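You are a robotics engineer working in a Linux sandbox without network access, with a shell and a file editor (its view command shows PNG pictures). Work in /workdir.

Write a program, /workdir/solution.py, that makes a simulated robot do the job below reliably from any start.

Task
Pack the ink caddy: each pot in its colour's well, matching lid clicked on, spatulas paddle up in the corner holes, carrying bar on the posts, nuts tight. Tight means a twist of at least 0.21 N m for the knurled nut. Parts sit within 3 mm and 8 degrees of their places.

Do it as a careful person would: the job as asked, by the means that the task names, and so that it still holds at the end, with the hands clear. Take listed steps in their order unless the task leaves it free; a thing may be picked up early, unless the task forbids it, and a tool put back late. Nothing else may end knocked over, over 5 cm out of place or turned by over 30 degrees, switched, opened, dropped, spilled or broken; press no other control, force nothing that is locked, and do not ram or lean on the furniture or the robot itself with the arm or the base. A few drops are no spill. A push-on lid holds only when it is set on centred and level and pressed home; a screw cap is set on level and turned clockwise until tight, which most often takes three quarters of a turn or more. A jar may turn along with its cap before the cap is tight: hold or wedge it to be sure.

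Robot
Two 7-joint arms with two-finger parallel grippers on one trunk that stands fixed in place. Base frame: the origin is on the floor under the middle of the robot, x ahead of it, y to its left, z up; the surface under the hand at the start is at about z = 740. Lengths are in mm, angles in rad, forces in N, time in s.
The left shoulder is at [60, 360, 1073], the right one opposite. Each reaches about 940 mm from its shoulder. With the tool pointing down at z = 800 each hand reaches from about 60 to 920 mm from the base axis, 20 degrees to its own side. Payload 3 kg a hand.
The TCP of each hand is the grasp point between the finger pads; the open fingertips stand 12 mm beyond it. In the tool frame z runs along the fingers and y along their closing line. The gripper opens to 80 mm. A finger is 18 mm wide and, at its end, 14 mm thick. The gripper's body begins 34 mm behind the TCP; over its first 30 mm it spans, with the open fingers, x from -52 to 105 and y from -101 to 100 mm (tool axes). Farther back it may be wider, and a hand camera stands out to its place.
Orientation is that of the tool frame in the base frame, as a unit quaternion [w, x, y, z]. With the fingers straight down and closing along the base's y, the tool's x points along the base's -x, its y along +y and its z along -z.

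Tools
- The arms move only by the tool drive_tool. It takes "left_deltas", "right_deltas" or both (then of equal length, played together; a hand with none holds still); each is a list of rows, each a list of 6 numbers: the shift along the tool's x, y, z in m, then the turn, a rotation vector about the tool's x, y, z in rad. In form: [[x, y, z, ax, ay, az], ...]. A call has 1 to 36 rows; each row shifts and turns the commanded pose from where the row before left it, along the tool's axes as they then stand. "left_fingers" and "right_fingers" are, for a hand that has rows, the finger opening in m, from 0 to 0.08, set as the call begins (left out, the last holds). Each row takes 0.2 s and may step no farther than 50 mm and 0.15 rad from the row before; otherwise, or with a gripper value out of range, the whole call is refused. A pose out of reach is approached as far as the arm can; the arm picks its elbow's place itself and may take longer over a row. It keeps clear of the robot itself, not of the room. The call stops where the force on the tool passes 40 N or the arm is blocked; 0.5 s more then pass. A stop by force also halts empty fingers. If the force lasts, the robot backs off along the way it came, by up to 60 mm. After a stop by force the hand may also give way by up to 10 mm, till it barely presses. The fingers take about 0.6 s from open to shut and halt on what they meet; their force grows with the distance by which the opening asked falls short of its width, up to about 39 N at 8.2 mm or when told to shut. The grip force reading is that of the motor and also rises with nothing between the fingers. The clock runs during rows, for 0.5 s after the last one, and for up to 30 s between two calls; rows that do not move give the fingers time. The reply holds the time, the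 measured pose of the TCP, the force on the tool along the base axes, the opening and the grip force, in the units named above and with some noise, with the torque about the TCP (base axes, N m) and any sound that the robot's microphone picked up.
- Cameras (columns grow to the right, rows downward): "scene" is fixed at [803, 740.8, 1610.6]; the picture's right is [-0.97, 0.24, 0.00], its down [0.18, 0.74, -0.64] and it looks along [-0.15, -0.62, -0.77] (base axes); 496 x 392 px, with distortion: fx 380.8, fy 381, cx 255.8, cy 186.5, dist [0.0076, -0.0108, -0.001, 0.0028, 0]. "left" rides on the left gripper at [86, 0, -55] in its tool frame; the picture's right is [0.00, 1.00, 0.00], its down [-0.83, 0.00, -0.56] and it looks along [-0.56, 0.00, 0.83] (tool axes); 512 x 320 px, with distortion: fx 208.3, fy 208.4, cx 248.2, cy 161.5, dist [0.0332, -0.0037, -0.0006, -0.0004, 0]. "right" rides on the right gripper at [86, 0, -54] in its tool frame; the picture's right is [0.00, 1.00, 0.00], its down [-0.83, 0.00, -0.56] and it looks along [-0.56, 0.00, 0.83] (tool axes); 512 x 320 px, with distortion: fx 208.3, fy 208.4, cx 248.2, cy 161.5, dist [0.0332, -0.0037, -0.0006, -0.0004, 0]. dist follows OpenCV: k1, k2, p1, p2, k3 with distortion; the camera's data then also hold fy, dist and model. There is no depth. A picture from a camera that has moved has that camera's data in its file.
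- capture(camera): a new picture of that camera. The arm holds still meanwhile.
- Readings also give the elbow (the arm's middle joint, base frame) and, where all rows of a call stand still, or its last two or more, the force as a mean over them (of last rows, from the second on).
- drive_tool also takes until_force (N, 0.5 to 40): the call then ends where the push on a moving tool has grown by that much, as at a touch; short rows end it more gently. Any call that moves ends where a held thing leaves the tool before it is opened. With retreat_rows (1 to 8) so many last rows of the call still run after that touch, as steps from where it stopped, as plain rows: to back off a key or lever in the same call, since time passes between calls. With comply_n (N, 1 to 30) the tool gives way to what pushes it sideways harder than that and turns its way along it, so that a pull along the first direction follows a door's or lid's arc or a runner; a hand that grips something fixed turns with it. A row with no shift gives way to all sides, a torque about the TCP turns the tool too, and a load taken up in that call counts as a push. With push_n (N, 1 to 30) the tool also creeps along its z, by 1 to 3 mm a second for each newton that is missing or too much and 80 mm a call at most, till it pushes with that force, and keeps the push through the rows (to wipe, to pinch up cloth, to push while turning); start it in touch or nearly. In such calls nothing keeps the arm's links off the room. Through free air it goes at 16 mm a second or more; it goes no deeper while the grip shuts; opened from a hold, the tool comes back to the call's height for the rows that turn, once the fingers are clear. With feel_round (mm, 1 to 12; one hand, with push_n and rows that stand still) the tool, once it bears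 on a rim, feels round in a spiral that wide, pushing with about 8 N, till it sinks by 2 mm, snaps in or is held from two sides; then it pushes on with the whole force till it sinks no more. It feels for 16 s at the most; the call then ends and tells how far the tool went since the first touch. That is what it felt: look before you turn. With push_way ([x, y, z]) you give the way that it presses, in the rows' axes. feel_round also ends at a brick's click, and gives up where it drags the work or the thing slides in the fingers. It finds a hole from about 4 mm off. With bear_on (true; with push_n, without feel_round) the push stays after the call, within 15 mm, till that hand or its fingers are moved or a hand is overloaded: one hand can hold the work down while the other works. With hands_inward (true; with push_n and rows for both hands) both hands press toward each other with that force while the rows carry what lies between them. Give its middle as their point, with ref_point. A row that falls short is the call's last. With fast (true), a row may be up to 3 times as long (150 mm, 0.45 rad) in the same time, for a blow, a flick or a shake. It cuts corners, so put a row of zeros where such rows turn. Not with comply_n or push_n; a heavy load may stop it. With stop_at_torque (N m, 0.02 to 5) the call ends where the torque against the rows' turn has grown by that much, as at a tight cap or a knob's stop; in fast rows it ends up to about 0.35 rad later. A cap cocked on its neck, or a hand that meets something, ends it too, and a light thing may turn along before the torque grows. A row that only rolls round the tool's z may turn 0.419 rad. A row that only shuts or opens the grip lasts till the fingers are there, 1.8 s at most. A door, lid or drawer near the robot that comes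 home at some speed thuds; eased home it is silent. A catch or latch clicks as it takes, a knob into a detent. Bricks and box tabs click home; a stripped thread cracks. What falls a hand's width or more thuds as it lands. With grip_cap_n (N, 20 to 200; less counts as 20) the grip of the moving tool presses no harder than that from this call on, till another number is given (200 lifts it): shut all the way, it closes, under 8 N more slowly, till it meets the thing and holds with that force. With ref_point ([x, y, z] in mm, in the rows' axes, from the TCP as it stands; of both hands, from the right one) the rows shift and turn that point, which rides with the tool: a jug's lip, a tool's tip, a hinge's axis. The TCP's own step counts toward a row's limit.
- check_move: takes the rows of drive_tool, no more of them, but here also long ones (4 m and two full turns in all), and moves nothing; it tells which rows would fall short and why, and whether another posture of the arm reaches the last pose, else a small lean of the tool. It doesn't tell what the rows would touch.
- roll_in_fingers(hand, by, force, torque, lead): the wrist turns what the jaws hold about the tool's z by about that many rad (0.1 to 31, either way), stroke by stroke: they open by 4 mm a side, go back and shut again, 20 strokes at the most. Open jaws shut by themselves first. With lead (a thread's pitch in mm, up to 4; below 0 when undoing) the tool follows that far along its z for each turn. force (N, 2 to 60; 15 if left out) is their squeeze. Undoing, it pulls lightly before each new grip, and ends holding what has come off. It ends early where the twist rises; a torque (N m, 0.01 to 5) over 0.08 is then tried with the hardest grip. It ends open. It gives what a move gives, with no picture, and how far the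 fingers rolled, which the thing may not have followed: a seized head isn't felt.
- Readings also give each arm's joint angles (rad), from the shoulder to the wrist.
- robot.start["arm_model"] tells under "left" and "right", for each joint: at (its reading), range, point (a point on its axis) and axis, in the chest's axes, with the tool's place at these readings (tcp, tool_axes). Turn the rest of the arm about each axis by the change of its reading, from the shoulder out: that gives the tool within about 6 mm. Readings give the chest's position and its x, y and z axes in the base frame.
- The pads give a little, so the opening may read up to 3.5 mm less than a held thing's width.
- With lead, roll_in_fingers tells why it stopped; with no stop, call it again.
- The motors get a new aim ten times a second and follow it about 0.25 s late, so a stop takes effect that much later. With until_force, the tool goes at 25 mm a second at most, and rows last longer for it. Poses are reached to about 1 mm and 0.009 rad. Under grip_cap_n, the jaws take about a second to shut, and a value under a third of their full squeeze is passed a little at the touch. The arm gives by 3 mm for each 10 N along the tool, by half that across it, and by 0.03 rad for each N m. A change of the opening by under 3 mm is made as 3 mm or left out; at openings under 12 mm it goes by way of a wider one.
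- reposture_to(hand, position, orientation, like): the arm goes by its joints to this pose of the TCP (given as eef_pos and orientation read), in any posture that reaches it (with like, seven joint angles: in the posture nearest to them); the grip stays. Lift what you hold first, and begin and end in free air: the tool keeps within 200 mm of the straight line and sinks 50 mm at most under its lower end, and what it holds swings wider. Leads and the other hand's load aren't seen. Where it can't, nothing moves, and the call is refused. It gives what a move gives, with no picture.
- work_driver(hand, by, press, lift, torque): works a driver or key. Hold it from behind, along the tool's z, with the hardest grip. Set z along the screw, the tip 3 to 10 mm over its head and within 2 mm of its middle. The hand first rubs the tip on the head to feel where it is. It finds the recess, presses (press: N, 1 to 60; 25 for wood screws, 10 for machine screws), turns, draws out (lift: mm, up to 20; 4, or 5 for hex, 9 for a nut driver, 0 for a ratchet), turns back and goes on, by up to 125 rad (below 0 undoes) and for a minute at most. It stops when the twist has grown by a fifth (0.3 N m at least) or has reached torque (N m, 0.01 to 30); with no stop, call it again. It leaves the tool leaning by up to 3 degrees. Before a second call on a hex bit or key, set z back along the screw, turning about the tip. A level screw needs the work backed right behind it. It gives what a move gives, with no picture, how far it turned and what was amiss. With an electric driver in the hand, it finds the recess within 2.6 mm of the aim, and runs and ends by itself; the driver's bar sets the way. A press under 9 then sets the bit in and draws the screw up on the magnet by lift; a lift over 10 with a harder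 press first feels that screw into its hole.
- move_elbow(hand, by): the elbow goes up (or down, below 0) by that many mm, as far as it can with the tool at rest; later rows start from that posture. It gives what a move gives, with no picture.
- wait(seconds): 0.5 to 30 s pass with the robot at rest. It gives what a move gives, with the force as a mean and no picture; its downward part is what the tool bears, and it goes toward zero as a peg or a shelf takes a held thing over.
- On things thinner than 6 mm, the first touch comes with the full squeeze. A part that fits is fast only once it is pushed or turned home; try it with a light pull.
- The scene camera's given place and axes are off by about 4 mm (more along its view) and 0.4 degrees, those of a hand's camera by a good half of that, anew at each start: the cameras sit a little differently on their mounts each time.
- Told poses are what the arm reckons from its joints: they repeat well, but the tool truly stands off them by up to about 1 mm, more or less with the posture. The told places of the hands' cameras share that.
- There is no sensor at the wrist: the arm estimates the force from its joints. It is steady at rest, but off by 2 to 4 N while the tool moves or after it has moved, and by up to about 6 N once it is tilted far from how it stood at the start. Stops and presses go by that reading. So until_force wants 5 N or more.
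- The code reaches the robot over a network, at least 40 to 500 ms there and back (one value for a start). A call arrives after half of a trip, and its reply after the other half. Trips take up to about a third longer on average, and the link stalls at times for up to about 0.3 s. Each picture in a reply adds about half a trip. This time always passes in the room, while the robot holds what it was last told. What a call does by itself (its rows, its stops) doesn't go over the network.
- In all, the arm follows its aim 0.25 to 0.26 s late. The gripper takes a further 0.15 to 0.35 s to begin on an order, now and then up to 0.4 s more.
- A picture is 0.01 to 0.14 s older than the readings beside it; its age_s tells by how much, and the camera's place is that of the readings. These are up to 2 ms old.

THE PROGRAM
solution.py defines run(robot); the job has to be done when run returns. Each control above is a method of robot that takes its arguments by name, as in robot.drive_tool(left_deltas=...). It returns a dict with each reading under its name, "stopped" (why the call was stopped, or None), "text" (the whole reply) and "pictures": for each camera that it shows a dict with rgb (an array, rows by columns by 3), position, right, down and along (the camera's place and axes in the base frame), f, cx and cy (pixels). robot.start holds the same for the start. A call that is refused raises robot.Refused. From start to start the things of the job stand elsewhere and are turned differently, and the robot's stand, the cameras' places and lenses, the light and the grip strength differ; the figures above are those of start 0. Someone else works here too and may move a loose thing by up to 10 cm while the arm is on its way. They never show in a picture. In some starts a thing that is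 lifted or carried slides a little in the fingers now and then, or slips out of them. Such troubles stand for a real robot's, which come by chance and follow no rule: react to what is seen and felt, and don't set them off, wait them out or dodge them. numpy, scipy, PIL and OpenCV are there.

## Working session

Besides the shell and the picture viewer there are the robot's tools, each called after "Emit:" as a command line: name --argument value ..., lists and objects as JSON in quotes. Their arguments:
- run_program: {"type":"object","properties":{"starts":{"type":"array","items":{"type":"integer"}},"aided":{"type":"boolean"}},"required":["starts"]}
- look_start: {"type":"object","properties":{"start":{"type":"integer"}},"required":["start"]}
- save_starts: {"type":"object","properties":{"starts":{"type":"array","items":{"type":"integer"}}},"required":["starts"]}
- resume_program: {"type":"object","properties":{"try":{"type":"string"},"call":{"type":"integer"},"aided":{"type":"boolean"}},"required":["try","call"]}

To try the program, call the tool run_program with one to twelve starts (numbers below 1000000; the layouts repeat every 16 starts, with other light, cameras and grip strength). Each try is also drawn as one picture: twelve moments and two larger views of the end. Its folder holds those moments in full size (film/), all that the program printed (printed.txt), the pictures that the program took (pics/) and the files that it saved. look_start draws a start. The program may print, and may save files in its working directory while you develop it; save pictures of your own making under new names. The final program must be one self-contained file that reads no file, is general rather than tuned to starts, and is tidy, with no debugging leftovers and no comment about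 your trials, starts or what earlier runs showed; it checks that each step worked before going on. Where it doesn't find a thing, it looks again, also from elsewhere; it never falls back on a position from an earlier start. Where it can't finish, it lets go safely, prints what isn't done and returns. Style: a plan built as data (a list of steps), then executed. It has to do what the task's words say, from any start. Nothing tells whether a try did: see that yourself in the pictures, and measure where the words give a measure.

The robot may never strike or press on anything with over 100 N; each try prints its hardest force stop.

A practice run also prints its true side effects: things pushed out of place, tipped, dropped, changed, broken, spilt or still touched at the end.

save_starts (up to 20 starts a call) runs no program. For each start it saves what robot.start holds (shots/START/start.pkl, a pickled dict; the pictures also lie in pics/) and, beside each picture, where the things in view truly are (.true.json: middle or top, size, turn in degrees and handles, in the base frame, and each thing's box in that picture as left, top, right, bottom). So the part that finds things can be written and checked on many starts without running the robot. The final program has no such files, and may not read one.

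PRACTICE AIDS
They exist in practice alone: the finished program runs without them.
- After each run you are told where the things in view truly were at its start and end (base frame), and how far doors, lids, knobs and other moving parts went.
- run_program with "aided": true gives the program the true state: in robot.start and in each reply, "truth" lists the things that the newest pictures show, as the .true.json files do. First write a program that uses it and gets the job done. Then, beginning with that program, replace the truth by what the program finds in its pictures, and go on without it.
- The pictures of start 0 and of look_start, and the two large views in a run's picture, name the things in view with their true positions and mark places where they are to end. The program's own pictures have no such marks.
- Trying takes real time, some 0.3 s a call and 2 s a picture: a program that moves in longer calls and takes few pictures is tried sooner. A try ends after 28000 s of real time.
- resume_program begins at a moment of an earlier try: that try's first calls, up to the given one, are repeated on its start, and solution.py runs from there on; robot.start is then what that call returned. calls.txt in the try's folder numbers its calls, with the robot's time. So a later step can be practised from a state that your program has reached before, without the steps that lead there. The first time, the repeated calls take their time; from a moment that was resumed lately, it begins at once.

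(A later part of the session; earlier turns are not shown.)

```bash
cd /workdir && cat src/a_core.py && cat src/b_arm.py
```

```text
"""Pack the ink caddy: pots, lids, spatulas, carrying bar and nuts.

Lengths are in mm and angles in rad. A pose is a 4 x 4 matrix in the base frame. Every thing
has an edge model that is fitted to the hand cameras' pictures, before it is gripped, while it
is held over its place and after it is let go.
"""
from collections import namedtuple
from contextlib import suppress
from functools import lru_cache
from itertools import product
from operator import attrgetter

import cv2
import numpy as np
from scipy.ndimage import maximum_filter, minimum_filter, uniform_filter1d
from scipy.optimize import least_squares, linear_sum_assignment
from scipy.spatial.transform import Rotation

DEG = np.pi / 180
UP = np.array([0.0, 0.0, 1.0])
inverse = np.linalg.inv
norm = np.linalg.norm


class Trouble(Exception):
    """A step did not work out."""


class Impasse(Exception):
    """It is useless or unsafe to go on."""


# ---------------------------------------------------------------- poses

def pose(at=(0, 0, 0), turn=(0, 0, 0)):
    result = np.eye(4)
    result[:3, :3] = Rotation.from_rotvec(turn).as_matrix()
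    result[:3, 3] = at
    return result


def upright(x, y, z, yaw=0.0):
    return pose((x, y, z), (0, 0, yaw))


def raised(frame, height):
    return pose((0, 0, height)) @ frame


def apply(frame, points):
    return np.asarray(points) @ frame[:3, :3].T + frame[:3, 3]


def turn_of(frame):
    return Rotation.from_matrix(frame[:3, :3]).as_rotvec()


def yaw_of(frame):
    return np.arctan2(frame[1, 0] - frame[0, 1], frame[0, 0] + frame[1, 1])


def tilt_of(frame):
    return np.arccos(np.clip(frame[2, 2], -1, 1))


def apart(one, other):
    return norm(one[:2, 3] - other[:2, 3])


def wrap(angle, period=2 * np.pi):
    return (angle + period / 2) % period - period / 2


def unit(vectors):
    return vectors / (norm(vectors, axis=-1, keepdims=True) + 1e-9)


# ---------------------------------------------------------------- shapes

Solid = namedtuple("Solid", "centre half round")


class Shape:
    """Upright boxes and cylinders with the edges that a camera sees on them.

    grazing is the sine of the flattest angle under which a face still shows its edges.
    """

    def __init__(self, grazing=0.05):
        self.solids, self.bores, self.grazing = [], [], grazing
        self.edges = np.zeros((0, 4, 3))  # point, tangent and the normals of its two faces

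    def add_edges(self, *parts):
        self.edges = np.vstack([self.edges, np.stack(np.broadcast_arrays(*parts), axis=1)])
        return self

    def ring(self, radius, z, at=(0, 0), face=1, wall=False):
        angles = np.linspace(0, 2 * np.pi, int(16 + radius), endpoint=False)
        out = np.column_stack([np.cos(angles), np.sin(angles), 0 * angles])
        return self.add_edges(radius * out + (*at, z), np.cross(UP, out), face * UP, wall * out)

    def cylinder(self, radius, low, high, at=(0, 0), rims=(-1, 1)):
        half = np.array([radius, radius, (high - low) / 2])
        self.solids.append(Solid(np.array([*at, (low + high) / 2]), half, True))
        for face in rims:
            self.ring(radius, high if face > 0 else low, at, face, wall=True)
        return self

    def bore(self, radius, floor, at=(0, 0)):
        self.bores.append(Shape().cylinder(radius, floor, floor + 30, at))
        return self

    def prism(self, profile, half_x, spacing=8):
        """A convex profile, anticlockwise in y and z, drawn out along x."""
        across = np.array([1.0, 0, 0])
        corners = np.insert(np.array(profile, float), 0, 0, axis=1)
        sides = np.roll(corners, -1, axis=0) - corners
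        normals = unit(np.cross(sides, across))

        def line(start, way, *faces):
            count = max(2, int(norm(way) / spacing))
            self.add_edges(start + (np.arange(count)[:, None] + 0.5) / count * way, unit(way), *faces)

        for corner, side, normal, before in zip(corners, sides, normals, np.roll(normals, 1, axis=0)):
            line(corner - half_x * across, 2 * half_x * across, normal, before)
            for face in (across, -across):
                line(corner + half_x * face, side, normal, face)
        return self

    def block(self, half_x, half_y, low, high, at=(0, 0)):
        half = np.array([half_x, half_y, (high - low) / 2])
        self.solids.append(Solid(np.array([*at, (low + high) / 2]), half, False))
        return self

    def box(self, half_x, half_y, height):
        profile = [(-half_y, 0), (half_y, 0), (half_y, height), (-half_y, height)]
        return self.block(half_x, half_y, 0, height).prism(profile, half_x)

    def outline(self, eye):
        """Points and tangents of the edges seen from the eye, all in the shape's frame."""
        sight = unit(eye - self.edges[:, 0])
        facing = np.einsum("ijk,ik->ij", self.edges[:, 2:], sight).max(axis=1) > self.grazing
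        points, tangents = [self.edges[facing, 0]], [self.edges[facing, 1]]
        for centre, half, is_round in self.solids:
            way = (eye - centre)[:2]
            if is_round and norm(way) > 1.5 * half[0]:
                heights = np.linspace(-0.8, 0.8, 2 + int(half[2] / 2.5))[:, None] * half[2] * UP
                for side in (-1, 1):
                    angle = np.arctan2(way[1], way[0]) + side * np.arccos(half[0] / norm(way))
                    points.append(centre + heights + half * (np.cos(angle), np.sin(angle), 0))
                    tangents.append(np.tile(UP, (len(heights), 1)))
        points, tangents = np.vstack(points), np.vstack(tangents)
        seen = ~self.hides(points, eye, -0.5)
        return points[seen], tangents[seen]

    def hides(self, points, eye, grown):
        """Whether the lines from the points to the eye pass through the shape."""
        hidden = np.zeros(len(points), bool)
        way = eye - points + 1e-7
        for centre, half, is_round in self.solids:
            start, size = points - centre, half + grown
            ends = np.sort([(-size - start) / way, (size - start) / way], axis=0)
            first, last = ends[0].max(axis=1).clip(0), ends[1].min(axis=1).clip(None, 1)
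            hit = first < last
            if is_round:
                nearest = -(start * way)[:, :2].sum(axis=1) / (way[:, :2] ** 2).sum(axis=1)
                nearest = np.clip(nearest, first, last)[:, None]
                hit &= norm((start + nearest * way)[:, :2], axis=1) < size[0]
            hidden |= hit
        return hidden

    def distance(self, points, hollow=True):
        """Distance of points from the shape, with or without its bores; below zero inside it."""
        result = np.full(points.shape[:-1], np.inf)
        for centre, half, is_round in self.solids:
            x, y, z = (np.abs(points[..., axis] - centre[axis]) for axis in range(3))
            sides = [np.hypot(x, y) - half[0]] if is_round else [x - half[0], y - half[1]]
            out = np.array(sides + [z - half[2]])
            result = np.minimum(result, norm(out.clip(0), axis=0) + out.max(axis=0).clip(None, 0))
        inside = result < 0.5
        for bore in self.bores if hollow else []:
            result[inside] = np.maximum(result[inside], -bore.distance(points[inside]))
        return result

    def corners(self):
        """The corners of boxes round the solids."""
        return [centre + half * signs for centre, half, _ in self.solids
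                for signs in product((-1, 1), repeat=3)]

    def top(self):
        """The edges that face upward."""
        return self.edges[self.edges[:, 2:, 2].max(axis=1) > 0.5]


TABLE_Z = 740.0
BOARD_HALF, BOARD_HEIGHT = (165.0, 450.0), 12.0
BOARD_Z = TABLE_Z + BOARD_HEIGHT
STAND_HEIGHT = 18.0
DECK, FLOOR, SHOULDER, STUD_TIP = 24.0, 6.0, 92.0, 114.0  # heights in the caddy
WELLS = [(x, y) for x in (-36.0, 44.0) for y in (-74.0, 0.0, 74.0)]
HOLES = [(x, y) for x in (-62.0, 62.0) for y in (-136.0, 136.0)]
POSTS = [(0.0, 136.0), (0.0, -136.0)]


def caddy_shape():
    shape = Shape().box(88, 155, DECK)
    for well in WELLS:
        shape.ring(31.5, DECK, well).ring(25, DECK, well).bore(25, FLOOR, well)
    for hole in HOLES:
        shape.ring(6.8, DECK, hole).bore(6.8, FLOOR, hole)
    for post in POSTS:
        shape.cylinder(8, DECK, SHOULDER, post, rims=(1,))
        shape.cylinder(4, SHOULDER, STUD_TIP, post, rims=())
    return shape


def spatula_shape():
    profile = [(4.5, 70), (9, 82), (9, 112), (6, 116), (-6, 116), (-9, 112), (-9, 82), (-4.5, 70)]
    handle = Shape().cylinder(6, 1, 68, rims=(-1,))
    return handle.block(2, 4.5, 68, 116).block(2, 9, 82, 112).prism(profile, 2, spacing=2)


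CADDY = caddy_shape()
BOARD = Shape().box(*BOARD_HALF, BOARD_HEIGHT)
POT = (Shape().cylinder(24, 1, 49.4, rims=(-1,)).ring(23.5, 50, wall=True).ring(22, 50)
       .ring(24.2, 20.3, face=0, wall=True).ring(24.2, 35.3, face=0, wall=True))
LID = Shape().cylinder(27, 0.4, 12.6).ring(24.5, 0.4, face=-1)
NUT = Shape(0.4).cylinder(14.8, 5, 16).cylinder(9, 0, 5, rims=(-1,)).ring(4.1, 16).ring(4.1, 0, face=-1)
REST = Shape().box(15, 6, 8)
STAND = Shape().cylinder(12.5, 0, STAND_HEIGHT).bore(6.8, 0)
SPATULA = spatula_shape()
BAR = Shape().box(12, 152, 11).ring(5, 11, POSTS[0]).ring(5, 11, POSTS[1])


# ---------------------------------------------------------------- pictures

def edge_field(colours):
    """The directions of a picture's edges, as vectors of the doubled angle."""
    tone = cv2.GaussianBlur(np.log(colours + 30), (0, 0), 0.7)
    down, right = np.gradient(tone, axis=(0, 1))
    doubled = np.dstack([(right ** 2 - down ** 2).sum(axis=2), (-2 * down * right).sum(axis=2)])
    return doubled / ((down ** 2 + right ** 2).sum(axis=2, keepdims=True) + 0.002)


class View:
    """A picture with its camera; mount corrects the camera's told pose."""

    def __init__(self, picture, mount=np.eye(4)):
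        self.told = pose(picture["position"])
        axes = np.column_stack([picture["right"], picture["down"], picture["along"]])
        self.told[:3, :3] = Rotation.from_matrix(axes).as_matrix()
        self.focal = np.array([picture["f"], picture.get("fy", picture["f"])])
        self.centre = np.array([picture["cx"], picture["cy"]])
        self.dist = picture.get("dist", [0] * 5)
        self.rgb = np.asarray(picture["rgb"], np.float32)
        self.free = np.zeros(self.rgb.shape[:2], np.float32)
        self.free[4:-4, 4:-4] = 1
        self.field = edge_field(self.rgb)
        self.set_mount(mount)

    def set_mount(self, mount):
        self.camera = self.told @ mount
        self.eye = self.camera[:3, 3]

    def pixels(self, points):
        local = (points - self.eye) @ self.camera[:3, :3]
        depth = np.maximum(local[..., 2], 1e-3)
        x, y = (local[..., 0] / depth).clip(-5, 5), (local[..., 1] / depth).clip(-5, 5)
        k1, k2, p1, p2, k3 = self.dist
        r2 = np.minimum(x * x + y * y, 3)
        gain = 1 + r2 * (k1 + r2 * (k2 + r2 * k3))
        bent = [x * gain + 2 * p1 * x * y + p2 * (r2 + 2 * x * x),
                y * gain + 2 * p2 * x * y + p1 * (r2 + 2 * y * y)]
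        return np.stack(bent, axis=-1) * self.focal + self.centre

    def cover(self, points, margin):
        """Marks the part of the picture that these points enclose as hidden."""
        hull = cv2.convexHull(np.round(self.pixels(points)).astype(np.int32))
        cv2.fillConvexPoly(self.free, hull, 0)
        cv2.polylines(self.free, [hull], True, 0, 2 * margin)

    @staticmethod
    def sample(image, pixels, method=cv2.INTER_LINEAR):
        grid = pixels.reshape(len(pixels), -1, 2).astype(np.float32)
        return cv2.remap(image, grid, None, method).reshape(pixels.shape[:-1] + image.shape[2:])

    def shows(self, points, others=()):
        """Which of the points are in the picture and not hidden by the other things."""
        if not len(points):
            return np.zeros(0, bool)
        seen = self.sample(self.free, self.pixels(points)) > 0.99
        for other in others:
            back = inverse(other.pose)
            seen &= ~other.shape.hides(apply(back, points), apply(back, self.eye), other.halo)
        return seen

    def outline(self, shape, frame, others=()):
        points, tangents = shape.outline(apply(inverse(frame), self.eye))
        points, tangents = apply(frame, points), tangents @ frame[:3, :3].T
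        seen = self.shows(points, others)
        return points[seen], tangents[seen]

    def strange_edges(self, known):
        """The picture's edges without those of the known things, blurred for rough searches."""
        strange = self.free.copy()
        for thing in known:
            points, tangents = self.outline(thing.shape, thing.pose, set(known) - {thing})
            dashes = self.pixels(np.stack([points - 4 * tangents, points + 4 * tangents], axis=1))
            cv2.polylines(strange, np.round(dashes).astype(np.int32), False, 0.2, 2)
        return cv2.GaussianBlur(self.field * strange[..., None], (0, 0), 1.3)

    def accord(self, field, points, tangents, shifts):
        """For each shift of the model points, how well they follow the field's edges, in sum."""
        right, down = unit(self.pixels(points + 0.3 * tangents) - self.pixels(points)).T
        doubled = np.column_stack([down ** 2 - right ** 2, 2 * down * right])
        return np.tensordot(self.sample(field, self.pixels(points + shifts[:, None])), doubled)

    def find_edges(self, points, tangents, reach):
        """For model points: the picture's normal, how far along it an edge lies, how clear it is."""
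        pixels = self.pixels(points)
        along = unit(self.pixels(points + 0.3 * tangents) - pixels)
        normal = along[:, ::-1] * (1, -1)
        steps = np.arange(-reach - 1, reach + 1.01, 0.5)
        grid = (pixels[:, None, None] + steps[:, None, None] * normal[:, None, None]
                + np.array([-1.2, 0, 1.2])[:, None] * along[:, None, None])
        patch = self.sample(self.rgb, grid, cv2.INTER_CUBIC)
        profile = patch.mean(axis=2)
        slope = norm(profile[:, 2:] - profile[:, :-2], axis=2)
        askew = norm(patch[:, 2:-2, 2] - patch[:, 2:-2, 0], axis=2) / 2.4
        before, here, after, steps = slope[:, :-2], slope[:, 1:-1], slope[:, 2:], steps[2:-2]
        contrast = (here - 1.5 * askew).clip(0) / (profile[:, 2:-2].mean(axis=2) + 40)
        clear = contrast / (contrast + 0.04) * ((here >= before) & (here > after))
        best = np.arange(len(points)), (clear * np.exp(-0.5 * (steps / reach) ** 2)).argmax(axis=1)
        bend = np.minimum(before[best] - 2 * here[best] + after[best], -1e-6)
        offset = steps[best[1]] + 0.25 * np.clip((before[best] - after[best]) / bend, -1, 1)
        return normal, offset, clear[best]


Fit = namedtuple("Fit", "pose support count")
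by_support = attrgetter("support")


def fit(shape, guess, views, leeway, others=(), axes=None, reaches=(4, 3, 2, 1.5, 1.5)):
    """Moves a shape from a guess until its edges lie on the pictures' edges.

    leeway says how far it may be expected to shift along and turn about the axes.
    """
< truncated lines 348-382 >
...s=(), count=2):
    """The shifted guesses that agree best with the pictures' edges."""
    ranked = []
    for guess in guesses:
        total, seen = np.zeros(len(shifts)), 4
        for view in views:
            points, tangents = view.outline(shape, guess, others)
            if len(points):
                total, seen = total + view.accord(view.field, points, tangents, shifts), seen + len(points)
        ranked.append((total.max() / seen, pose(shifts[total.argmax()]) @ guess))
    return [frame for _, frame in sorted(ranked, key=lambda entry: -entry[0])[:count]]


def sweep(shape, frame, shifts, fields, count=32):
    """Roughly, how well a shape agrees with each view's field of edges at many far-flung shifts."""
    total = 0
    for view, field in fields.items():
        points, tangents = shape.outline(apply(inverse(frame), view.eye))
        some = np.linspace(0, len(points) - 1, count).astype(int)
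        total += view.accord(field, apply(frame, points[some]), tangents[some] @ frame[:3, :3].T, shifts)
    return total / (count * len(fields))


class Chart:
    """Pictures laid onto level planes, to search an area for outlines."""

    def __init__(self, views, middle, half, cell=1.5):
        self.views, self.cell = views, cell
        ticks = [np.arange(m - h, m + h, cell) for m, h in zip(middle, half)]
        self.grid = np.stack(np.meshgrid(*ticks, indexing="ij"), axis=-1)
        self.fields = {}

    def layers(self, z):
        """For each picture its colours on the plane and how much they count."""
        points = np.dstack([self.grid, np.full(self.grid.shape[:2], z)])
        for view in self.views:
            pixels = view.pixels(points)
            free = cv2.erode(view.sample(view.free, pixels), np.ones((3, 3))) > 0.99
            sharp = (view.eye[2] - z) / norm(points - view.eye, axis=2) ** 3 * view.focal.prod()
            yield view.sample(view.rgb, pixels), (free * sharp.clip(0, 1)).astype(np.float32)

    def field(self, z):
        if z not in self.fields:
            total, weight = 0, 0.02
            for colours, counts in self.layers(z):
                total = total + counts[..., None] * edge_field(colours)
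                weight = weight + counts[..., None]
            self.fields[z] = (total / weight).astype(np.float32)
        return self.fields[z]

    def peaks(self, score, count, spacing):
        tops = np.argwhere(score == maximum_filter(score, 2 * int(spacing / self.cell) + 1))
        return [tuple(top) for top in tops[np.argsort(-score[tuple(tops.T)])[:count]]]

    def ochre(self, z):
        """How much more ochre than their surroundings spots of a nut's size look at this height."""
        total, weight = 0, 0.02
        for colours, counts in self.layers(z):
            tone = np.log(colours + 10)
            total = total + counts * (tone[..., :2].mean(axis=2) - tone[..., 2]).clip(0.2, 1.0)
            weight = weight + counts
        fine, wide = (cv2.GaussianBlur(total / weight, (0, 0), size / self.cell) for size in (5.6, 16.8))
        return fine - wide

    def ochre_spots(self, z, count):
        score = self.ochre(z)
        return [self.grid[top] for top in self.peaks(score, count, 15) if score[top] > 0.05]

    def match(self, edges, z, count=1, yaws=(0.0,), spacing=12):
        """The poses, with their feet at z, at which these edges fit best, and how well."""
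        half = int(norm(edges[:, 0, :2], axis=1).max() / self.cell) + 2
        scores = np.zeros((len(yaws),) + self.grid.shape[:2], np.float32)
        for score, yaw in zip(scores, yaws):
            for height in np.unique(edges[:, 0, 2]):
                level = edges[edges[:, 0, 2] == height]
                cells = np.round(apply(upright(0, 0, 0, yaw), level[:, 0])[:, :2] / self.cell)
                angle = 2 * (np.arctan2(level[:, 1, 1], level[:, 1, 0]) + yaw)
                for channel, wave in enumerate((np.cos, np.sin)):
                    kernel = np.zeros((2 * half + 1, 2 * half + 1), np.float32)
                    np.add.at(kernel, tuple(cells.astype(int).T + half), wave(angle) / len(edges))
                    score += cv2.filter2D(self.field(z + height)[..., channel], -1, kernel,
                                          borderType=cv2.BORDER_CONSTANT)
        best, which = scores.max(axis=0), scores.argmax(axis=0)
        return [(upright(*self.grid[top], z, yaws[which[top]]), best[top])
                for top in self.peaks(best, count, spacing)]


# ---------------------------------------------------------------- arms

FINGERS_DOWN = np.diag([-1.0, 1.0, -1.0, 1.0])
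UPPER_ARM, FOREARM = 327.0, 393.0
WRIST_NEAR, WRIST_FAR, TRUNK_X = 235.0, 712.0, 230.0
TRAVEL_Z, DRAW = BOARD_Z + 160, 28


def tool_pose(at, yaw, lean=0.0, roll=0.0):
    """The tool pointing down; a lean above zero tips its camera's side up."""
    return upright(*at, yaw) @ pose(turn=(roll, 0, 0)) @ pose(turn=(0, lean, 0)) @ FINGERS_DOWN


def heading(tool):
    return yaw_of(tool @ FINGERS_DOWN)


def lean_of(tool):
    return tilt_of(tool @ FINGERS_DOWN)


def way_out(tool):
    """The steepest way up on which the fingers pass what stands between them."""
    return unit(UP - tool[2, 1] * tool[:3, 1])


def backed(tool, distance):
    """The tool drawn off what stands between its fingers, and from there on straight up."""
    return pose(min(distance, DRAW) * way_out(tool) + max(distance - DRAW, 0) * UP) @ tool


def slab(x_from, x_to, y_from, y_to, z):
    ticks = [np.linspace(a, b, 2 + int(abs(b - a) / 7)) for a, b in ((x_from, x_to), (y_from, y_to))]
    return np.stack(np.meshgrid(*ticks, z), axis=-1).reshape(-1, 3)


@lru_cache(64)
def finger_points(opening):
    """Points on the finger at the tool's +y."""
    levels = ((12, 9, 14), (-9, 9, 15), (-20, 10, 21), (-30, 11, 27))
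    return np.vstack([slab(-x, x, opening / 2, opening / 2 + y, z) for z, x, y in levels])


def girdle(half_x, half_y, z):
    points = slab(-half_x, half_x, -half_y, half_y, z)
    return points[(np.abs(points[:, :2]) == (half_x, half_y)).any(axis=1)]


HAND_BODY = np.vstack([
    slab(-12, 12, -90, 90, -34), slab(-52, -20, -27, 27, -46), slab(72, 108, -24, 24, -50),
    slab(20, 108, -24, 24, -70), girdle(15, 99, -41), girdle(18, 101, -52), girdle(22, 101, -65),
    girdle(26, 101, -78), girdle(31, 101, -92), girdle(36, 101, -106), girdle(36, 80, -120),
    girdle(52, 27, -62), girdle(52, 40, -80), girdle(55, 55, -100), girdle(55, 55, -135)])


def hand_points(opening):
    finger = finger_points(opening)
    return np.vstack([finger, finger * (1, -1, 1), HAND_BODY])


def presses(point):
    """Tool poses in which the shut fingers stand on a point."""
    return [tool_pose(point, yaw * DEG, lean * DEG) @ pose((9 * (lean > 0), 0, -12))
            for yaw, lean in product(range(0, 360, 15), (0, 15, 30, 45))]


class Arm:
    """One arm with its gripper and camera.

    lens is the camera's told pose on the tool; offset shifts the readings so that they agree
    with the newest picture; setbacks are tool poses that have led nowhere.
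    """

    def __init__(self, robot, side):
        self.robot, self.side = robot, side
        self.outward = 1 if side == "left" else -1
        start = robot.start
        self.shoulder = np.add(start["chest position"], start["arm_model"][side]["point"][0])
        self.mount, self.lens, self.offset = np.eye(4), None, np.zeros(3)
        self.clicked = self.emptied = False
        self.read(start)
        self.goal, self.setbacks = self.tool, []
        self.resting = tool_pose((400, 560 * self.outward, 1050), 30 * DEG * self.outward)

    def read(self, reply):
        w, x, y, z = reply[f"{self.side}_orientation"]
        turn = Rotation.from_quat([x, y, z, w]).as_rotvec()
        self.tool = pose(reply[f"{self.side}_eef_pos"] + self.offset, turn)
        self.opening, self.joints = reply[f"{self.side}_opening"], reply[f"{self.side}_joint angles"]
        self.clicked |= "snap" in reply["text"] or "click" in reply["text"]
        self.emptied |= "left the tool" in reply["text"]
        return reply

    def look(self):
        view = View(self.robot.capture(camera=self.side)["pictures"][self.side], self.mount)
        if self.lens is not None:
            change = (view.told @ inverse(self.lens) - self.tool)[:3, 3]
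            self.tool, self.offset = pose(change) @ self.tool, self.offset + change
        for way in (1, -1):
            finger = finger_points(self.opening) * (1, way, 1)
            view.cover(apply(self.tool, finger), 3)
            view.cover(apply(self.tool, np.vstack([finger[-8:], finger[-8:] + (10, 0, -15)])), 6)
        return view

    def bearing(self, at):
        return np.arctan2(at[1] - self.shoulder[1], at[0] - self.shoulder[0])

    def twist(self, tool):
        """The wrist's roll from the middle of its range."""
        return wrap(heading(tool) - self.bearing(tool[:3, 3]) + 45 * DEG * self.outward)

    def spare_reach(self, tool):
        """By how much the arm could reach farther, below zero where it can't take this pose."""
        axis = tool[:3, 2]
        flange = tool[:3, 3] - 207 * axis - self.shoulder
        wrist = flange - 88 * unit(flange - (flange @ axis) * axis)
        span = norm(wrist)
        fold = np.arccos(min((span ** 2 + FOREARM ** 2 - UPPER_ARM ** 2) / (2 * span * FOREARM), 1))
        bend = np.arctan2(-axis[2], axis[:2] @ unit(wrist[:2])) + np.arcsin(wrist[2] / span) - fold
        return min(WRIST_FAR - span, span - WRIST_NEAR, self.shoulder[0] + flange[0] - TRUNK_X,
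                   3 * (150 - abs(self.twist(tool)) / DEG), 3 * (16 + bend / DEG))

    def setbacks_at(self, tool):
        return sum(apart(tool, old) < 30 and (tool * old)[:3, :3].sum() > 2.9 for old in self.setbacks)

    def between(self, start, end, fractions):
        """Poses on the straight way, with the wrist rolling the way round that it can."""
        turn = (self.twist(end) + self.bearing(end[:3, 3])
                - self.twist(start) - self.bearing(start[:3, 3]))
        change = wrap(heading(end) - heading(start))
        change += 2 * np.pi * np.round((turn - change) / (2 * np.pi))
        leans = [turn_of(tool @ FINGERS_DOWN @ upright(0, 0, 0, -heading(tool))) for tool in (start, end)]
        return [pose(start[:3, 3] * (1 - f) + end[:3, 3] * f, leans[0] * (1 - f) + leans[1] * f)
                @ tool_pose((0, 0, 0), heading(start) + change * f) for f in fractions]

    def follow(self, path, opening=None, **options):
        """Moves through poses that lie close together; returns why it was stopped, if it was."""
        self.goal = path[-1] if path else self.tool
        moves = [inverse(a) @ b for a, b in zip([self.tool] + path, path)]
        rows = [np.round([*m[:3, 3] / 1000, *turn_of(m)], 7).tolist() for m in moves] or [[0.0] * 6]
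        if opening is not None:
            options[f"{self.side}_fingers"] = float(min(opening, 80)) / 1000
        for first in range(0, len(rows), 36):
            options[f"{self.side}_deltas"] = rows[first:first + 36]
            stop = self.read(self.robot.drive_tool(**options))["stopped"]
            if stop:
                return stop
        return None

    def drive(self, *goals, step=48.0, **options):
        """Moves straight through the goals, halting at each."""
        path = [self.tool]
        for goal in goals:
            halfway = self.between(path[-1], goal, [0.5])[0]
            turn = 2 * norm(turn_of(inverse(path[-1]) @ halfway))
            count = int(max(norm(goal[:3, 3] - path[-1][:3, 3]) / step, turn / 0.135)) + 1
            strides = np.cumsum([0.5] + [1] * (count - 1) + [0.5] if count > 1 else [1])
            path += self.between(path[-1], goal, strides / count) + [goal]
        return self.follow(path[1:-1], **options)

    def expect_no(self, stop):
        if stop:
            raise Trouble(f"the {self.side} arm was stopped: {stop}")

    def move(self, *goals, within=2.5, **options):
        """Moves through the goals and makes sure that the tool ends at the last one."""
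        for _ in range(3):
            self.expect_no(self.drive(*goals, **options))
            error = inverse(self.tool) @ goals[-1]
            if norm(error[:3, 3]) < within and norm(turn_of(error)) < 0.012 * within:
                return
            goals, options = goals[-1:], {}
        if norm(error[:3, 3]) > within + 2 or norm(turn_of(error)) > 0.05:
            raise Trouble(f"the {self.side} arm does not reach its pose")

    def travel(self, goal, height=TRAVEL_Z, within=2.5, **options):
        """Goes up to the height, across, and down to the goal with a feel for what is in the way."""
        rise, fall = height - self.tool[2, 3], height - goal[2, 3]
        over = raised(goal, max(fall, 0))
        self.move(*[raised(self.tool, rise)] * bool(rise > 1), over, within=10 if fall > 1 else within,
                  **options)
        if fall > 1:
            self.move(goal, within=within, step=10, until_force=12)

    def lower(self, depth, force=7.0, step=4.5):
        """Goes straight down; returns whether it touched something on the way."""
        return bool(self.drive(raised(self.tool, -depth), step=step, until_force=force))

    def shut(self):
        self.drive(opening=0, grip_cap_n=60)
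        self.emptied = False

    def roll(self, by, **options):
        """Turns what the fingers hold; returns how far, and why that stopped early if it did."""
        reply = self.read(self.robot.roll_in_fingers(hand=self.side, by=by, **options))
        return reply["fingers rolled"], reply["stopped"] or ""

    def rise(self, height):
        lack = height - self.tool[2, 3]
        if lack > 1:
            self.drive(backed(self.tool, min(lack, DRAW)), backed(self.tool, lack), step=30)

    def unwind(self):
        """Gives the arm its first posture again if its shoulder has wound up."""
        if abs(self.joints[2]) > 1.3:
            home = tool_pose((500, 340 * self.outward, 1120), 0)
            self.rise(TRAVEL_Z + 60)
            self.drive(home)
            with suppress(self.robot.Refused):
                self.read(self.robot.reposture_to(
                    hand=self.side, position=home[:3, 3].tolist(), orientation=[0.0, 0.0, 1.0, 0.0],
                    like=self.robot.start[f"{self.side}_joint angles"]))

    def park(self):
        if apart(self.tool, self.resting) > 20:
            self.unwind()
            self.travel(self.resting, within=10)

    def viewpoint(self, target, twist, distance):
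        """A pose within reach from which the camera has the target in the middle of its view."""
        outward = (target - self.shoulder) * (1, 1, 0)
        short = max(0, norm(outward) - 720)
        sight = max(distance, 1.2 * short) * UP - short * unit(outward)
        yaw = self.bearing(target) + (twist - 45) * DEG * self.outward
        tilt = unit(np.cross(UP, sight)) * np.arctan2(short, sight[2])
        return pose(target + sight, tilt) @ tool_pose((0, 0, 0), yaw, 6 * DEG)
```

```bash
cd /workdir && sed -n 1,370p src/d_job.py
```

```text
# ---------------------------------------------------------------- the work

# frame: where a thing is to stand, on the caddy, on a pot or else in the base frame; entry: how far
# above that it begins to engage; turns: the ways it may be turned there, each with its cost;
# coaxial: whether the tool has to be on the thing's axis.
Place = namedtuple("Place", "on frame entry turns coaxial", defaults=[False])
Grasp = namedtuple("Grasp", "cost arm way tool")
Drag = namedtuple("Drag", "cost arm tool shift")
Step = namedtuple("Step", "stage action thing place")

ANY_WAY = [(0, upright(0, 0, 0, yaw * DEG)) for yaw in range(0, 360, 10)]
LENGTHWISE = ANY_WAY[::18]
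LENGTHWISE_FIRST = LENGTHWISE + [(30, turn) for _, turn in ANY_WAY]
LOOK_HEIGHT, HOVER = 65, 12
MOST_LEAN, FLOOR_GAP, HEADROOM = 58.5 * DEG, 2.2, 15
CONVINCING, LEAN_COST, SQUEEZE_COST = 0.47, 0.4 / DEG, 1000
PROBES = [(0, 0), (0, 0), (2, 0), (-2, 0), (4, 0), (-4, 0), (0, 1.5), (0, -1.5)]
LID_SEAT, NUT_SEAT = 42.5, SHOULDER + 11
NUT_PITCH = 1.25


def loose(width):
    """The opening with which the fingers pass a thing, a spatula's paddle included."""
    return max(width, 17) + 9


def hold_frame(thing, hold):
    return untwisted(thing.pose) if hold.yaws is ALL_ROUND else thing.pose


class Packer:
    """Finds the things and does the steps of the job."""

    def __init__(self, robot):
        self.robot, self.bench = robot, Bench()
        self.arms = [Arm(robot, side) for side in ("right", "left")]
        self.held, self.grip, self.width = None, None, 0
        self.wells = {}

    # ------------------------------------------------------------ looking

    def use(self, arm):
        for other in self.arms:
            if other is not arm:
                other.park()
        self.arm = arm
        arm.unwind()

    def look_at(self, target, twist, distance):
        self.arm.travel(self.arm.viewpoint(target, twist, distance), within=10, opening=80)
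        return self.arm.look()

    def locate_caddy(self):
        """Looks for the caddy in the first pictures, then from above the table."""
        def views():
            yield [View(picture) for picture in self.robot.start["pictures"].values()]
            for arm in self.arms:
                self.use(arm)
                yield [self.look_at(np.array([x, 150 * arm.outward, TABLE_Z]), 45, 350) for x in (480, 720)]

        for group in views():
            found = max((find_caddy(view, (650, 0), (450, 650), np.arange(0, 360, 4) * DEG)
                         for view in group), key=lambda found: found.support * (found.count > 300))
            if found.support > 0.5:
                return upright(*found.pose[:2, 3], BOARD_Z, yaw_of(found.pose))
        raise Trouble("the caddy is not found")

    def calibrate_arm(self):
        """Calibrates the arm's camera on the caddy; returns the pictures that this took."""
        bench, arm = self.bench, self.arm
        for twists in ((135, 45, -45, -135), (-120, -40, 40, 120)):
            target = bench.caddy.pose[:3, 3] + (0, 30 * arm.outward, DECK)
            views, lenses = [], []
            for twist, distance in zip(twists, (190, 150, 190, 150)):
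                views.append(self.look_at(target, twist, distance))
                lenses.append(inverse(arm.tool) @ views[-1].told)
            try:
                arm.mount, bench.caddy.pose = calibrate(views, bench.caddy.pose)
            except Trouble:
                found = find_caddy(views[-2], target[:2], (300, 350), np.arange(0, 360, 4) * DEG)
                bench.caddy.pose = upright(*found.pose[:2, 3], BOARD_Z, yaw_of(found.pose))
                continue
            arm.lens = np.mean(lenses, axis=0)
            for view in views:
                view.set_mount(arm.mount)
            return views
        raise Trouble(f"the {arm.side} camera cannot be calibrated")

    def side_views(self, twists=(-60, 45, 120)):
        """Pictures of the arm's side of the board and of the table in front of it."""
        middle, side = self.bench.caddy.pose[:3, 3], self.arm.outward
        targets = ((0, 320 * side, 20), (0, 320 * side, 20), (-190, 100 * side, 10))
        return [self.look_at(middle + target, twist, 240) for target, twist in zip(targets, twists)]

    def survey(self):
        bench, views = self.bench, []
        bench.caddy.pose = self.locate_caddy()
        for arm in self.arms:
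            self.use(arm)
            views += self.calibrate_arm() + self.side_views()
        middle = bench.caddy.pose[:3, 3]
        guess = Chart(views, middle[:2], (450, 650), 3).match(
            BOARD.top(), TABLE_Z, yaws=np.arange(-30, 31) * DEG)[0][0]
        board = fit(BOARD, guess, views, (5, 5, 0, 0, 0, 0.02), reaches=(6, 4, 2, 2))
        if board.support < 0.3:
            raise Trouble("the board is not found")
        bench.board.pose = board.pose
        misfits = [colour_misfit(COLOURS, views, bench.caddy.pose @ pose((*well, 0)), WELL_PAINT)
                   for well in WELLS]
        self.wells = {list(COLOURS)[index]: well
                      for well, index in zip(WELLS, linear_sum_assignment(misfits)[1])}
        bench.take_stock(views, middle - (50, 0, 0), (320, 560))
        self.hunt()

    def look_round(self, at, twists, distance):
        """Pictures of a place from those of the given sides that an arm can reach."""
        self.use(min(self.arms,
                     key=lambda arm: max(norm((at - arm.shoulder)[:2]), 720) + (arm is not self.arm)))
        arm, views = self.arm, []
        for twist in sorted(twists, reverse=bool(arm.twist(arm.tool) * arm.outward > 0)):
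            if arm.spare_reach(arm.viewpoint(at, twist, distance)) > -5:
                with suppress(Trouble):
                    views.append(self.look_at(at, twist, distance))
        return views

    def follow_caddy(self):
        """Makes sure of the caddy's place, and searches for it if it has been moved."""
        bench, at = self.bench, self.bench.caddy.pose[:3, 3] + DECK * UP
        views = self.look_round(at, (45,), 200)
        if not any(map(bench.measure_caddy, views)):
            views += self.look_round(at, (-60, 135), 260)
            if not views or not bench.trace_caddy(views):
                raise Impasse("the caddy is not found")

    def follow_up(self, thing, fits):
        """Looks closely at the best two places that rough fits suggest; returns the fits from that."""
        leads, convincing = [], max(CONVINCING, thing.kind.sure + 0.08)
        while fits and fits[0].support > 0.72 * convincing and len(leads) < 2 and thing.pose is None:
            at, hints = middle_of(thing.shape, fits[0].pose), [found.pose for found in fits[:6]]
            views = self.look_round(at, (-50, 45, 135), max(110, TRAVEL_Z - at[2]))
            leads.append((self.bench.rummage(thing, views, at, 16, hints) if views else fits)[0])
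            thing.adopt(leads, convincing)
            fits = [found for found in fits if norm(middle_of(thing.shape, found.pose) - at) > 25]
        return leads

    def hunt(self):
        """Looks for what is missing: where it was last seen, then ever farther from there."""
        bench, visited, leads = self.bench, [], {thing: [] for thing in self.bench.things}
        tiles = list(apply(bench.board.pose, lattice((220, 220), (480, 240), (0, 1))))
        while bench.missing():
            wanted = bench.missing()[0]
            first = middle_of(wanted.shape, (wanted.haunts or [bench.caddy.pose])[-1])
            spots = [spot for spot in [first] + sorted(tiles, key=lambda tile: norm(tile - first))
                     if all(norm((spot - old)[:2]) > 40 for old in visited)]
            if not spots:
                if not wanted.adopt(leads[wanted], wanted.kind.sure):
                    raise Impasse(f"the {wanted} is not found")
                continue
            at = np.append(spots[0][:2], BOARD_Z + 20)
            visited.append(at)
            views = self.look_round(at, (-100, 0, 100), 220)
            bench.check(views, at, 200)
            for thing in bench.missing() if views else []:
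                leads[thing] += self.follow_up(thing, bench.rummage(thing, views, at, 130, thing.haunts[-4:]))

    def measure_grip(self, view):
        """Finds from a picture how the held thing sits in the fingers, and whether it has slid.

        One picture says little about depth, so a slide other than downward needs more support.
        """
        def credit(found):
            change = inverse(tool) @ found.pose @ inverse(self.grip)
            oddness = abs(change[0, 3]) + max(-change[2, 3], 0) + norm(turn_of(change)) / (2 * DEG)
            return found.support / (1 if found is still else 1.15 + 0.04 * min(oddness, 15))

        tool, thing = self.arm.tool, self.held
        others = self.bench.around(tool[:3, 3], 60, thing)
        still = fit(thing.shape, tool @ self.grip, [view], (0.5, 0.3, 0.4, 0.005, 0.008, 0.02), others, tool)
        swung = [tool @ pose(turn=(0, angle * DEG, 0)) @ self.grip for angle in range(-36, 37, 3)]
        shifts = lattice((9, 1), (0, 1), (12, 1)) @ tool[:3, :3].T
        slid = [fit(thing.shape, start, [view], (1, 0.3, 1.5, 0.01, 0.04, 0.02), others, tool)
                for start in search(thing.shape, swung, shifts, [view], others, count=3)]
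        best = max([still] + slid, key=credit)
        if best.support > thing.kind.sure:
            self.grip = inverse(tool) @ best.pose

    # ------------------------------------------------------------ choosing how to hold things

    def rate(self, arm, tools, opening, thing, drop=0):
        """What each tool pose costs in lean, turn, reach and room; infinite where it won't do.

        drop says how far the thing may still be above the floor when the fingers touch that.
        """
        costs = np.full(len(tools), np.inf)
        spare = np.array([arm.spare_reach(tool) for tool in tools])
        usable = np.flatnonzero(spare > (-5 if thing is self.held else 0))
        if len(usable):
            hand = hand_points(opening)
            points = np.array([apply(tools[i], hand) for i in usable])
            drawn = points + DRAW * np.array([way_out(tools[i]) for i in usable])[:, None]
            room = self.bench.clearance(np.hstack([points, drawn]), thing)
            gap = (self.bench.floor_gap(points) + drop * (hand[:, 2] > 0)).min(axis=1)
            scrape = (FLOOR_GAP - self.bench.floor_gap(points).min(axis=1)).clip(0)
            twists = np.array([arm.twist(tools[i]) for i in usable]) - arm.twist(arm.tool)
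            leans = np.array([lean_of(tools[i]) for i in usable])
            setbacks = np.array([arm.setbacks_at(tools[i]) for i in usable])
            cost = (LEAN_COST * leans + 0.02 * abs(twists) / DEG + 0.15 * (25 - spare[usable]).clip(0)
                    + 3 * (9 - room).clip(0) + 60 * (2.2 - room).clip(0) + SQUEEZE_COST * (room < 0)
                    + 5 * scrape + 40 * setbacks)
            costs[usable] = np.where((room > -3) & (gap > 0.7), cost, np.inf)
        return costs

    def grasp_tool(self, thing, hold, yaw, lean, roll):
        """The tool's pose for a hold, as much higher as the floor calls for and the pads allow."""
        tool = (hold_frame(thing, hold) @ upright(0, 0, 0, yaw * DEG)
                @ tool_pose(hold.middle, 0, lean * DEG, roll * DEG))
        finger = finger_points(loose(hold.width))
        fingers = apply(tool, np.vstack([finger, finger * (1, -1, 1)]))
        pad_depth = np.abs(way_out(tool) @ tool[:3, :3]) @ (9, 0, 12)
        lifts = np.linspace(hold.lift, max(hold.lift, pad_depth - 2.4), 12)
        gaps = self.bench.floor_gap(fingers + lifts[:, None, None] * way_out(tool)).min(axis=1)
        return backed(tool, lifts[np.minimum(gaps, FLOOR_GAP).argmax()])

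    @staticmethod
    def styles(thing):
        """Groups of ways to grip a thing that differ in their yaw only, each with its least cost."""
        groups = []
        leans = range(-176, 180, 8 if tilt_of(thing.pose) < 0.1 else 4)
        for hold in thing.kind.holds:
            frames = {yaw: hold_frame(thing, hold) @ upright(0, 0, 0, yaw * DEG) for yaw in hold.yaws}
            for lean, roll in product(leans, hold.rolls):
                hand = tool_pose(hold.middle, 0, lean * DEG, roll * DEG)
                slants = {yaw: lean_of(frame @ hand) for yaw, frame in frames.items()}
                ways = [(hold, yaw, lean, roll) for yaw, slant in slants.items() if slant < MOST_LEAN]
                if ways:
                    groups.append((hold.cost + LEAN_COST * min(slants.values()), ways))
        return sorted(groups, key=lambda group: group[0])

    def grasps(self, thing, ways):
        """For each arm that can grip a thing in one of these ways, the best of them."""
        hold, tools = ways[0][0], [self.grasp_tool(thing, *way) for way in ways]
        cramped = thing.distance(np.array([apply(tool, HAND_BODY) for tool in tools])).min(axis=1) < 4
        for arm in [] if cramped.all() else self.arms:
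            costs = np.where(cramped, np.inf, self.rate(arm, tools, loose(hold.width), thing))
            best = costs.argmin()
            yield Grasp(costs[best] + hold.cost + 5 * (arm is not self.arm), arm, ways[best], tools[best])

    @staticmethod
    def grip_from(tool, thing, way):
        """How a thing sits in the fingers once they have shut on it and centred it."""
        hold, yaw = way[:2]
        grip = inverse(tool) @ thing.pose @ upright(0, 0, 0, yaw * DEG * thing.kind.round)
        return pose((0, -apply(grip, hold.middle[2] * UP)[1], 0)) @ grip

    @staticmethod
    def goal(thing, place, turn):
        frame = place.frame if place.on is None else place.on.pose @ place.frame
        if tilt_of(turn) < 0.01:
            return frame @ turn
        return settled(thing.shape, frame @ turn, frame[:2, 3], frame[2, 3])

    def placing(self, arm, thing, grip, width, place):
        """The cost of setting a thing down, and the best turn for that."""
        back = inverse(grip)
        most_lean, drop = (MOST_LEAN + 7 * DEG, 10) if thing is self.held else (MOST_LEAN, 6)
        options = [(extra, turn) for extra, turn in place.turns if lean_of(turn @ back) < most_lean]
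        askew = norm(grip[:2, 3]) > 1.7 or max(lean_of(back), tilt_of(thing.pose)) > 3.5 * DEG
        if not options or place.coaxial and askew:
            return np.inf, None
        extras, turns = zip(*options)
        tools = [self.goal(thing, place, turn) @ back for turn in turns]
        costs = self.rate(arm, tools, loose(width), thing, 0 if place.entry else drop) + extras
        return costs.min(), turns[costs.argmin()]

    def choose(self, thing, places, least):
        """The best grasp under a cost to take a thing to one of the places, and that place; or None."""
        best = None
        for bound, ways in self.styles(thing) if places else []:
            if bound > least:
                break
            for grasp, (rank, place) in product(self.grasps(thing, ways), enumerate(places)):
                cost = grasp.cost + 2 * rank
                if cost < least:
                    grip = self.grip_from(grasp.tool, thing, grasp.way)
                    cost += self.placing(grasp.arm, thing, grip, grasp.way[0].width, place)[0]
                if cost < least:
                    least, best = cost, (grasp, place)
        return best

    def best_way(self, thing, place, limit):
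        """A grasp that leads straight to the place and has not failed before, else one to a free place."""
        direct = self.choose(thing, [place] if place else [], limit)
        if direct and not direct[0].arm.setbacks_at(direct[0].tool):
            return direct
        return self.choose(thing, self.free_places(thing), limit) or direct

    def drags(self, thing):
        """Ways to slide a thing, with the shut fingers on top of it, to where it can be gripped."""
        start, places = thing.pose, self.free_places(thing)
        rim = apply(start, thing.shape.edges[:, 0])
        tools = []
        for middle, yaw in sorted({(hold.middle, hold.yaws[0]) for hold in thing.kind.holds}):
            spot = apply(start @ upright(0, 0, 0, yaw * DEG), middle)
            spot[2] = max(rim[norm((rim - spot)[:, :2], axis=1) < 20, 2], default=spot[2] + 6)
            tools += presses(spot)
        costs = {arm: self.rate(arm, tools, 0, thing) for arm in self.arms}
        lengthwise = np.linalg.svd((rim - rim.mean(axis=0)) * (1, 1, 0))[2][0]
        for angle, length in product(range(0, 360, 30), (25, 55)):
            shift = length * apply(upright(0, 0, 0, angle * DEG), lengthwise)
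            room = self.bench.clearance(rim + np.linspace(0, 1, 8)[:, None, None] * shift, thing)
            if room.min() > min(room[0], 3) - 2.5:
                thing.pose = pose(shift) @ start
                choice, thing.pose = self.choose(thing, places[:3], 300), start
                outlook = (choice[0].cost if choice else 300) - 2 * room[-1]
                for arm in self.arms:
                    totals = costs[arm] + self.rate(arm, [pose(shift) @ tool for tool in tools], 0, thing)
                    yield Drag(totals.min() + outlook, arm, tools[totals.argmin()], shift)

    def free_places(self, thing):
        """Roomy places for a thing on the board or just before it, the handiest first."""
        bench, kind, ranked = self.bench, thing.kind, []
        tilts = sorted({way * tilt for tilt in kind.tilts for way in (1, -1)})
        side_up = inverse(untwisted(thing.pose)) @ thing.pose if kind is SPATULAS else np.eye(4)
        turns = [(abs(tilt) * (0.2 if kind is BARS else 1.2), turn @ pose(turn=(0, tilt * DEG, 0)) @ side_up)
                 for tilt in tilts for _, turn in (LENGTHWISE if kind is BARS else ANY_WAY[::2])]
        wanted = 45.0 if kind.round else 100.0
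        yaw = wrap(yaw_of(bench.board.pose), np.pi)
        foot = apply(upright(0, 0, 0, yaw), (POT if kind is SPATULAS else kind.shape).edges[:, 0]) * (1, 1, 0)
        shifts = lattice((330, 15), (420, 15), (0, 1))
        spots = apply(upright(*bench.board.pose[:3, 3], yaw), shifts[shifts[:, 0] < BOARD_HALF[0]])
        spots = spots[[all(norm((spot - arm.shoulder)[:2]) < 780 for arm in self.arms) for spot in spots]]
        points = spots[:, None] + foot[::3]
        outside = (np.abs(apply(inverse(bench.board.pose), points)[..., :2]) - BOARD_HALF).max(axis=-1)
        for z, fits in ((BOARD_Z, outside.max(axis=1) < -8), (TABLE_Z, outside.min(axis=1) > 35)):
            room = np.full(fits.sum(), wanted)
            for other in bench.around(bench.board.pose[:3, 3], 900, thing):
                room = np.minimum(room, other.distance(points[fits] + (BOARD_HEIGHT + 3) * UP).min(axis=1))
            costs = norm(spots[fits, :2] - thing.pose[:2, 3], axis=1) + 360 * (1 - room / wanted)
            ranked += [(cost, upright(*spot[:2], z, yaw))
                       for cost, spot, free in zip(costs, spots[fits], room) if free > wanted / 3]
        frames, tried = [], [pose(middle_of(kind.shape, haunt)) for haunt in thing.haunts[-8:]]
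        for _, frame in sorted(ranked, key=lambda entry: entry[0]):
            if len(frames) < 8 and all(apart(frame, other) > 40 for other in frames + tried):
                frames.append(frame)
        stands = [Place(None, stand.pose, STAND_HEIGHT, ANY_WAY) for stand in bench.fixtures
                  if kind is SPATULAS and stand.shape is STAND
                  and bench.around(stand.pose[:3, 3], 20) == [stand]]
        return stands + [Place(None, frame, 0, turns) for frame in frames]

    # ------------------------------------------------------------ picking and placing

    def approach(self, thing, grasp):
        """Brings a hand over a thing and looks; returns the grasp if all is still as planned."""
        bench, (hold, _, *slant) = self.bench, grasp.way
        self.use(grasp.arm)
        self.arm.travel(backed(grasp.tool, LOOK_HEIGHT), opening=loose(hold.width) + 12)
        view = self.arm.look()
        found = bench.measure(thing, [thing.pose], [view], 7.5)
        if found.support < 0.8 * thing.kind.sure:
            thing.lose()
            return None
        thing.pose = found.pose
        bench.check([view], grasp.tool[:3, 3], 150, thing)
        tools = {yaw: self.grasp_tool(thing, hold, yaw, *slant) for yaw in hold.yaws}
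        turn, yaw = min((norm(turn_of(inverse(tool) @ grasp.tool)), yaw) for yaw, tool in tools.items())
        cost = self.rate(self.arm, [tools[yaw]], loose(hold.width), thing)[0]
        if (turn > 0.4 or apart(tools[yaw], grasp.tool) > 12 or cost > grasp.cost + SQUEEZE_COST / 2
```

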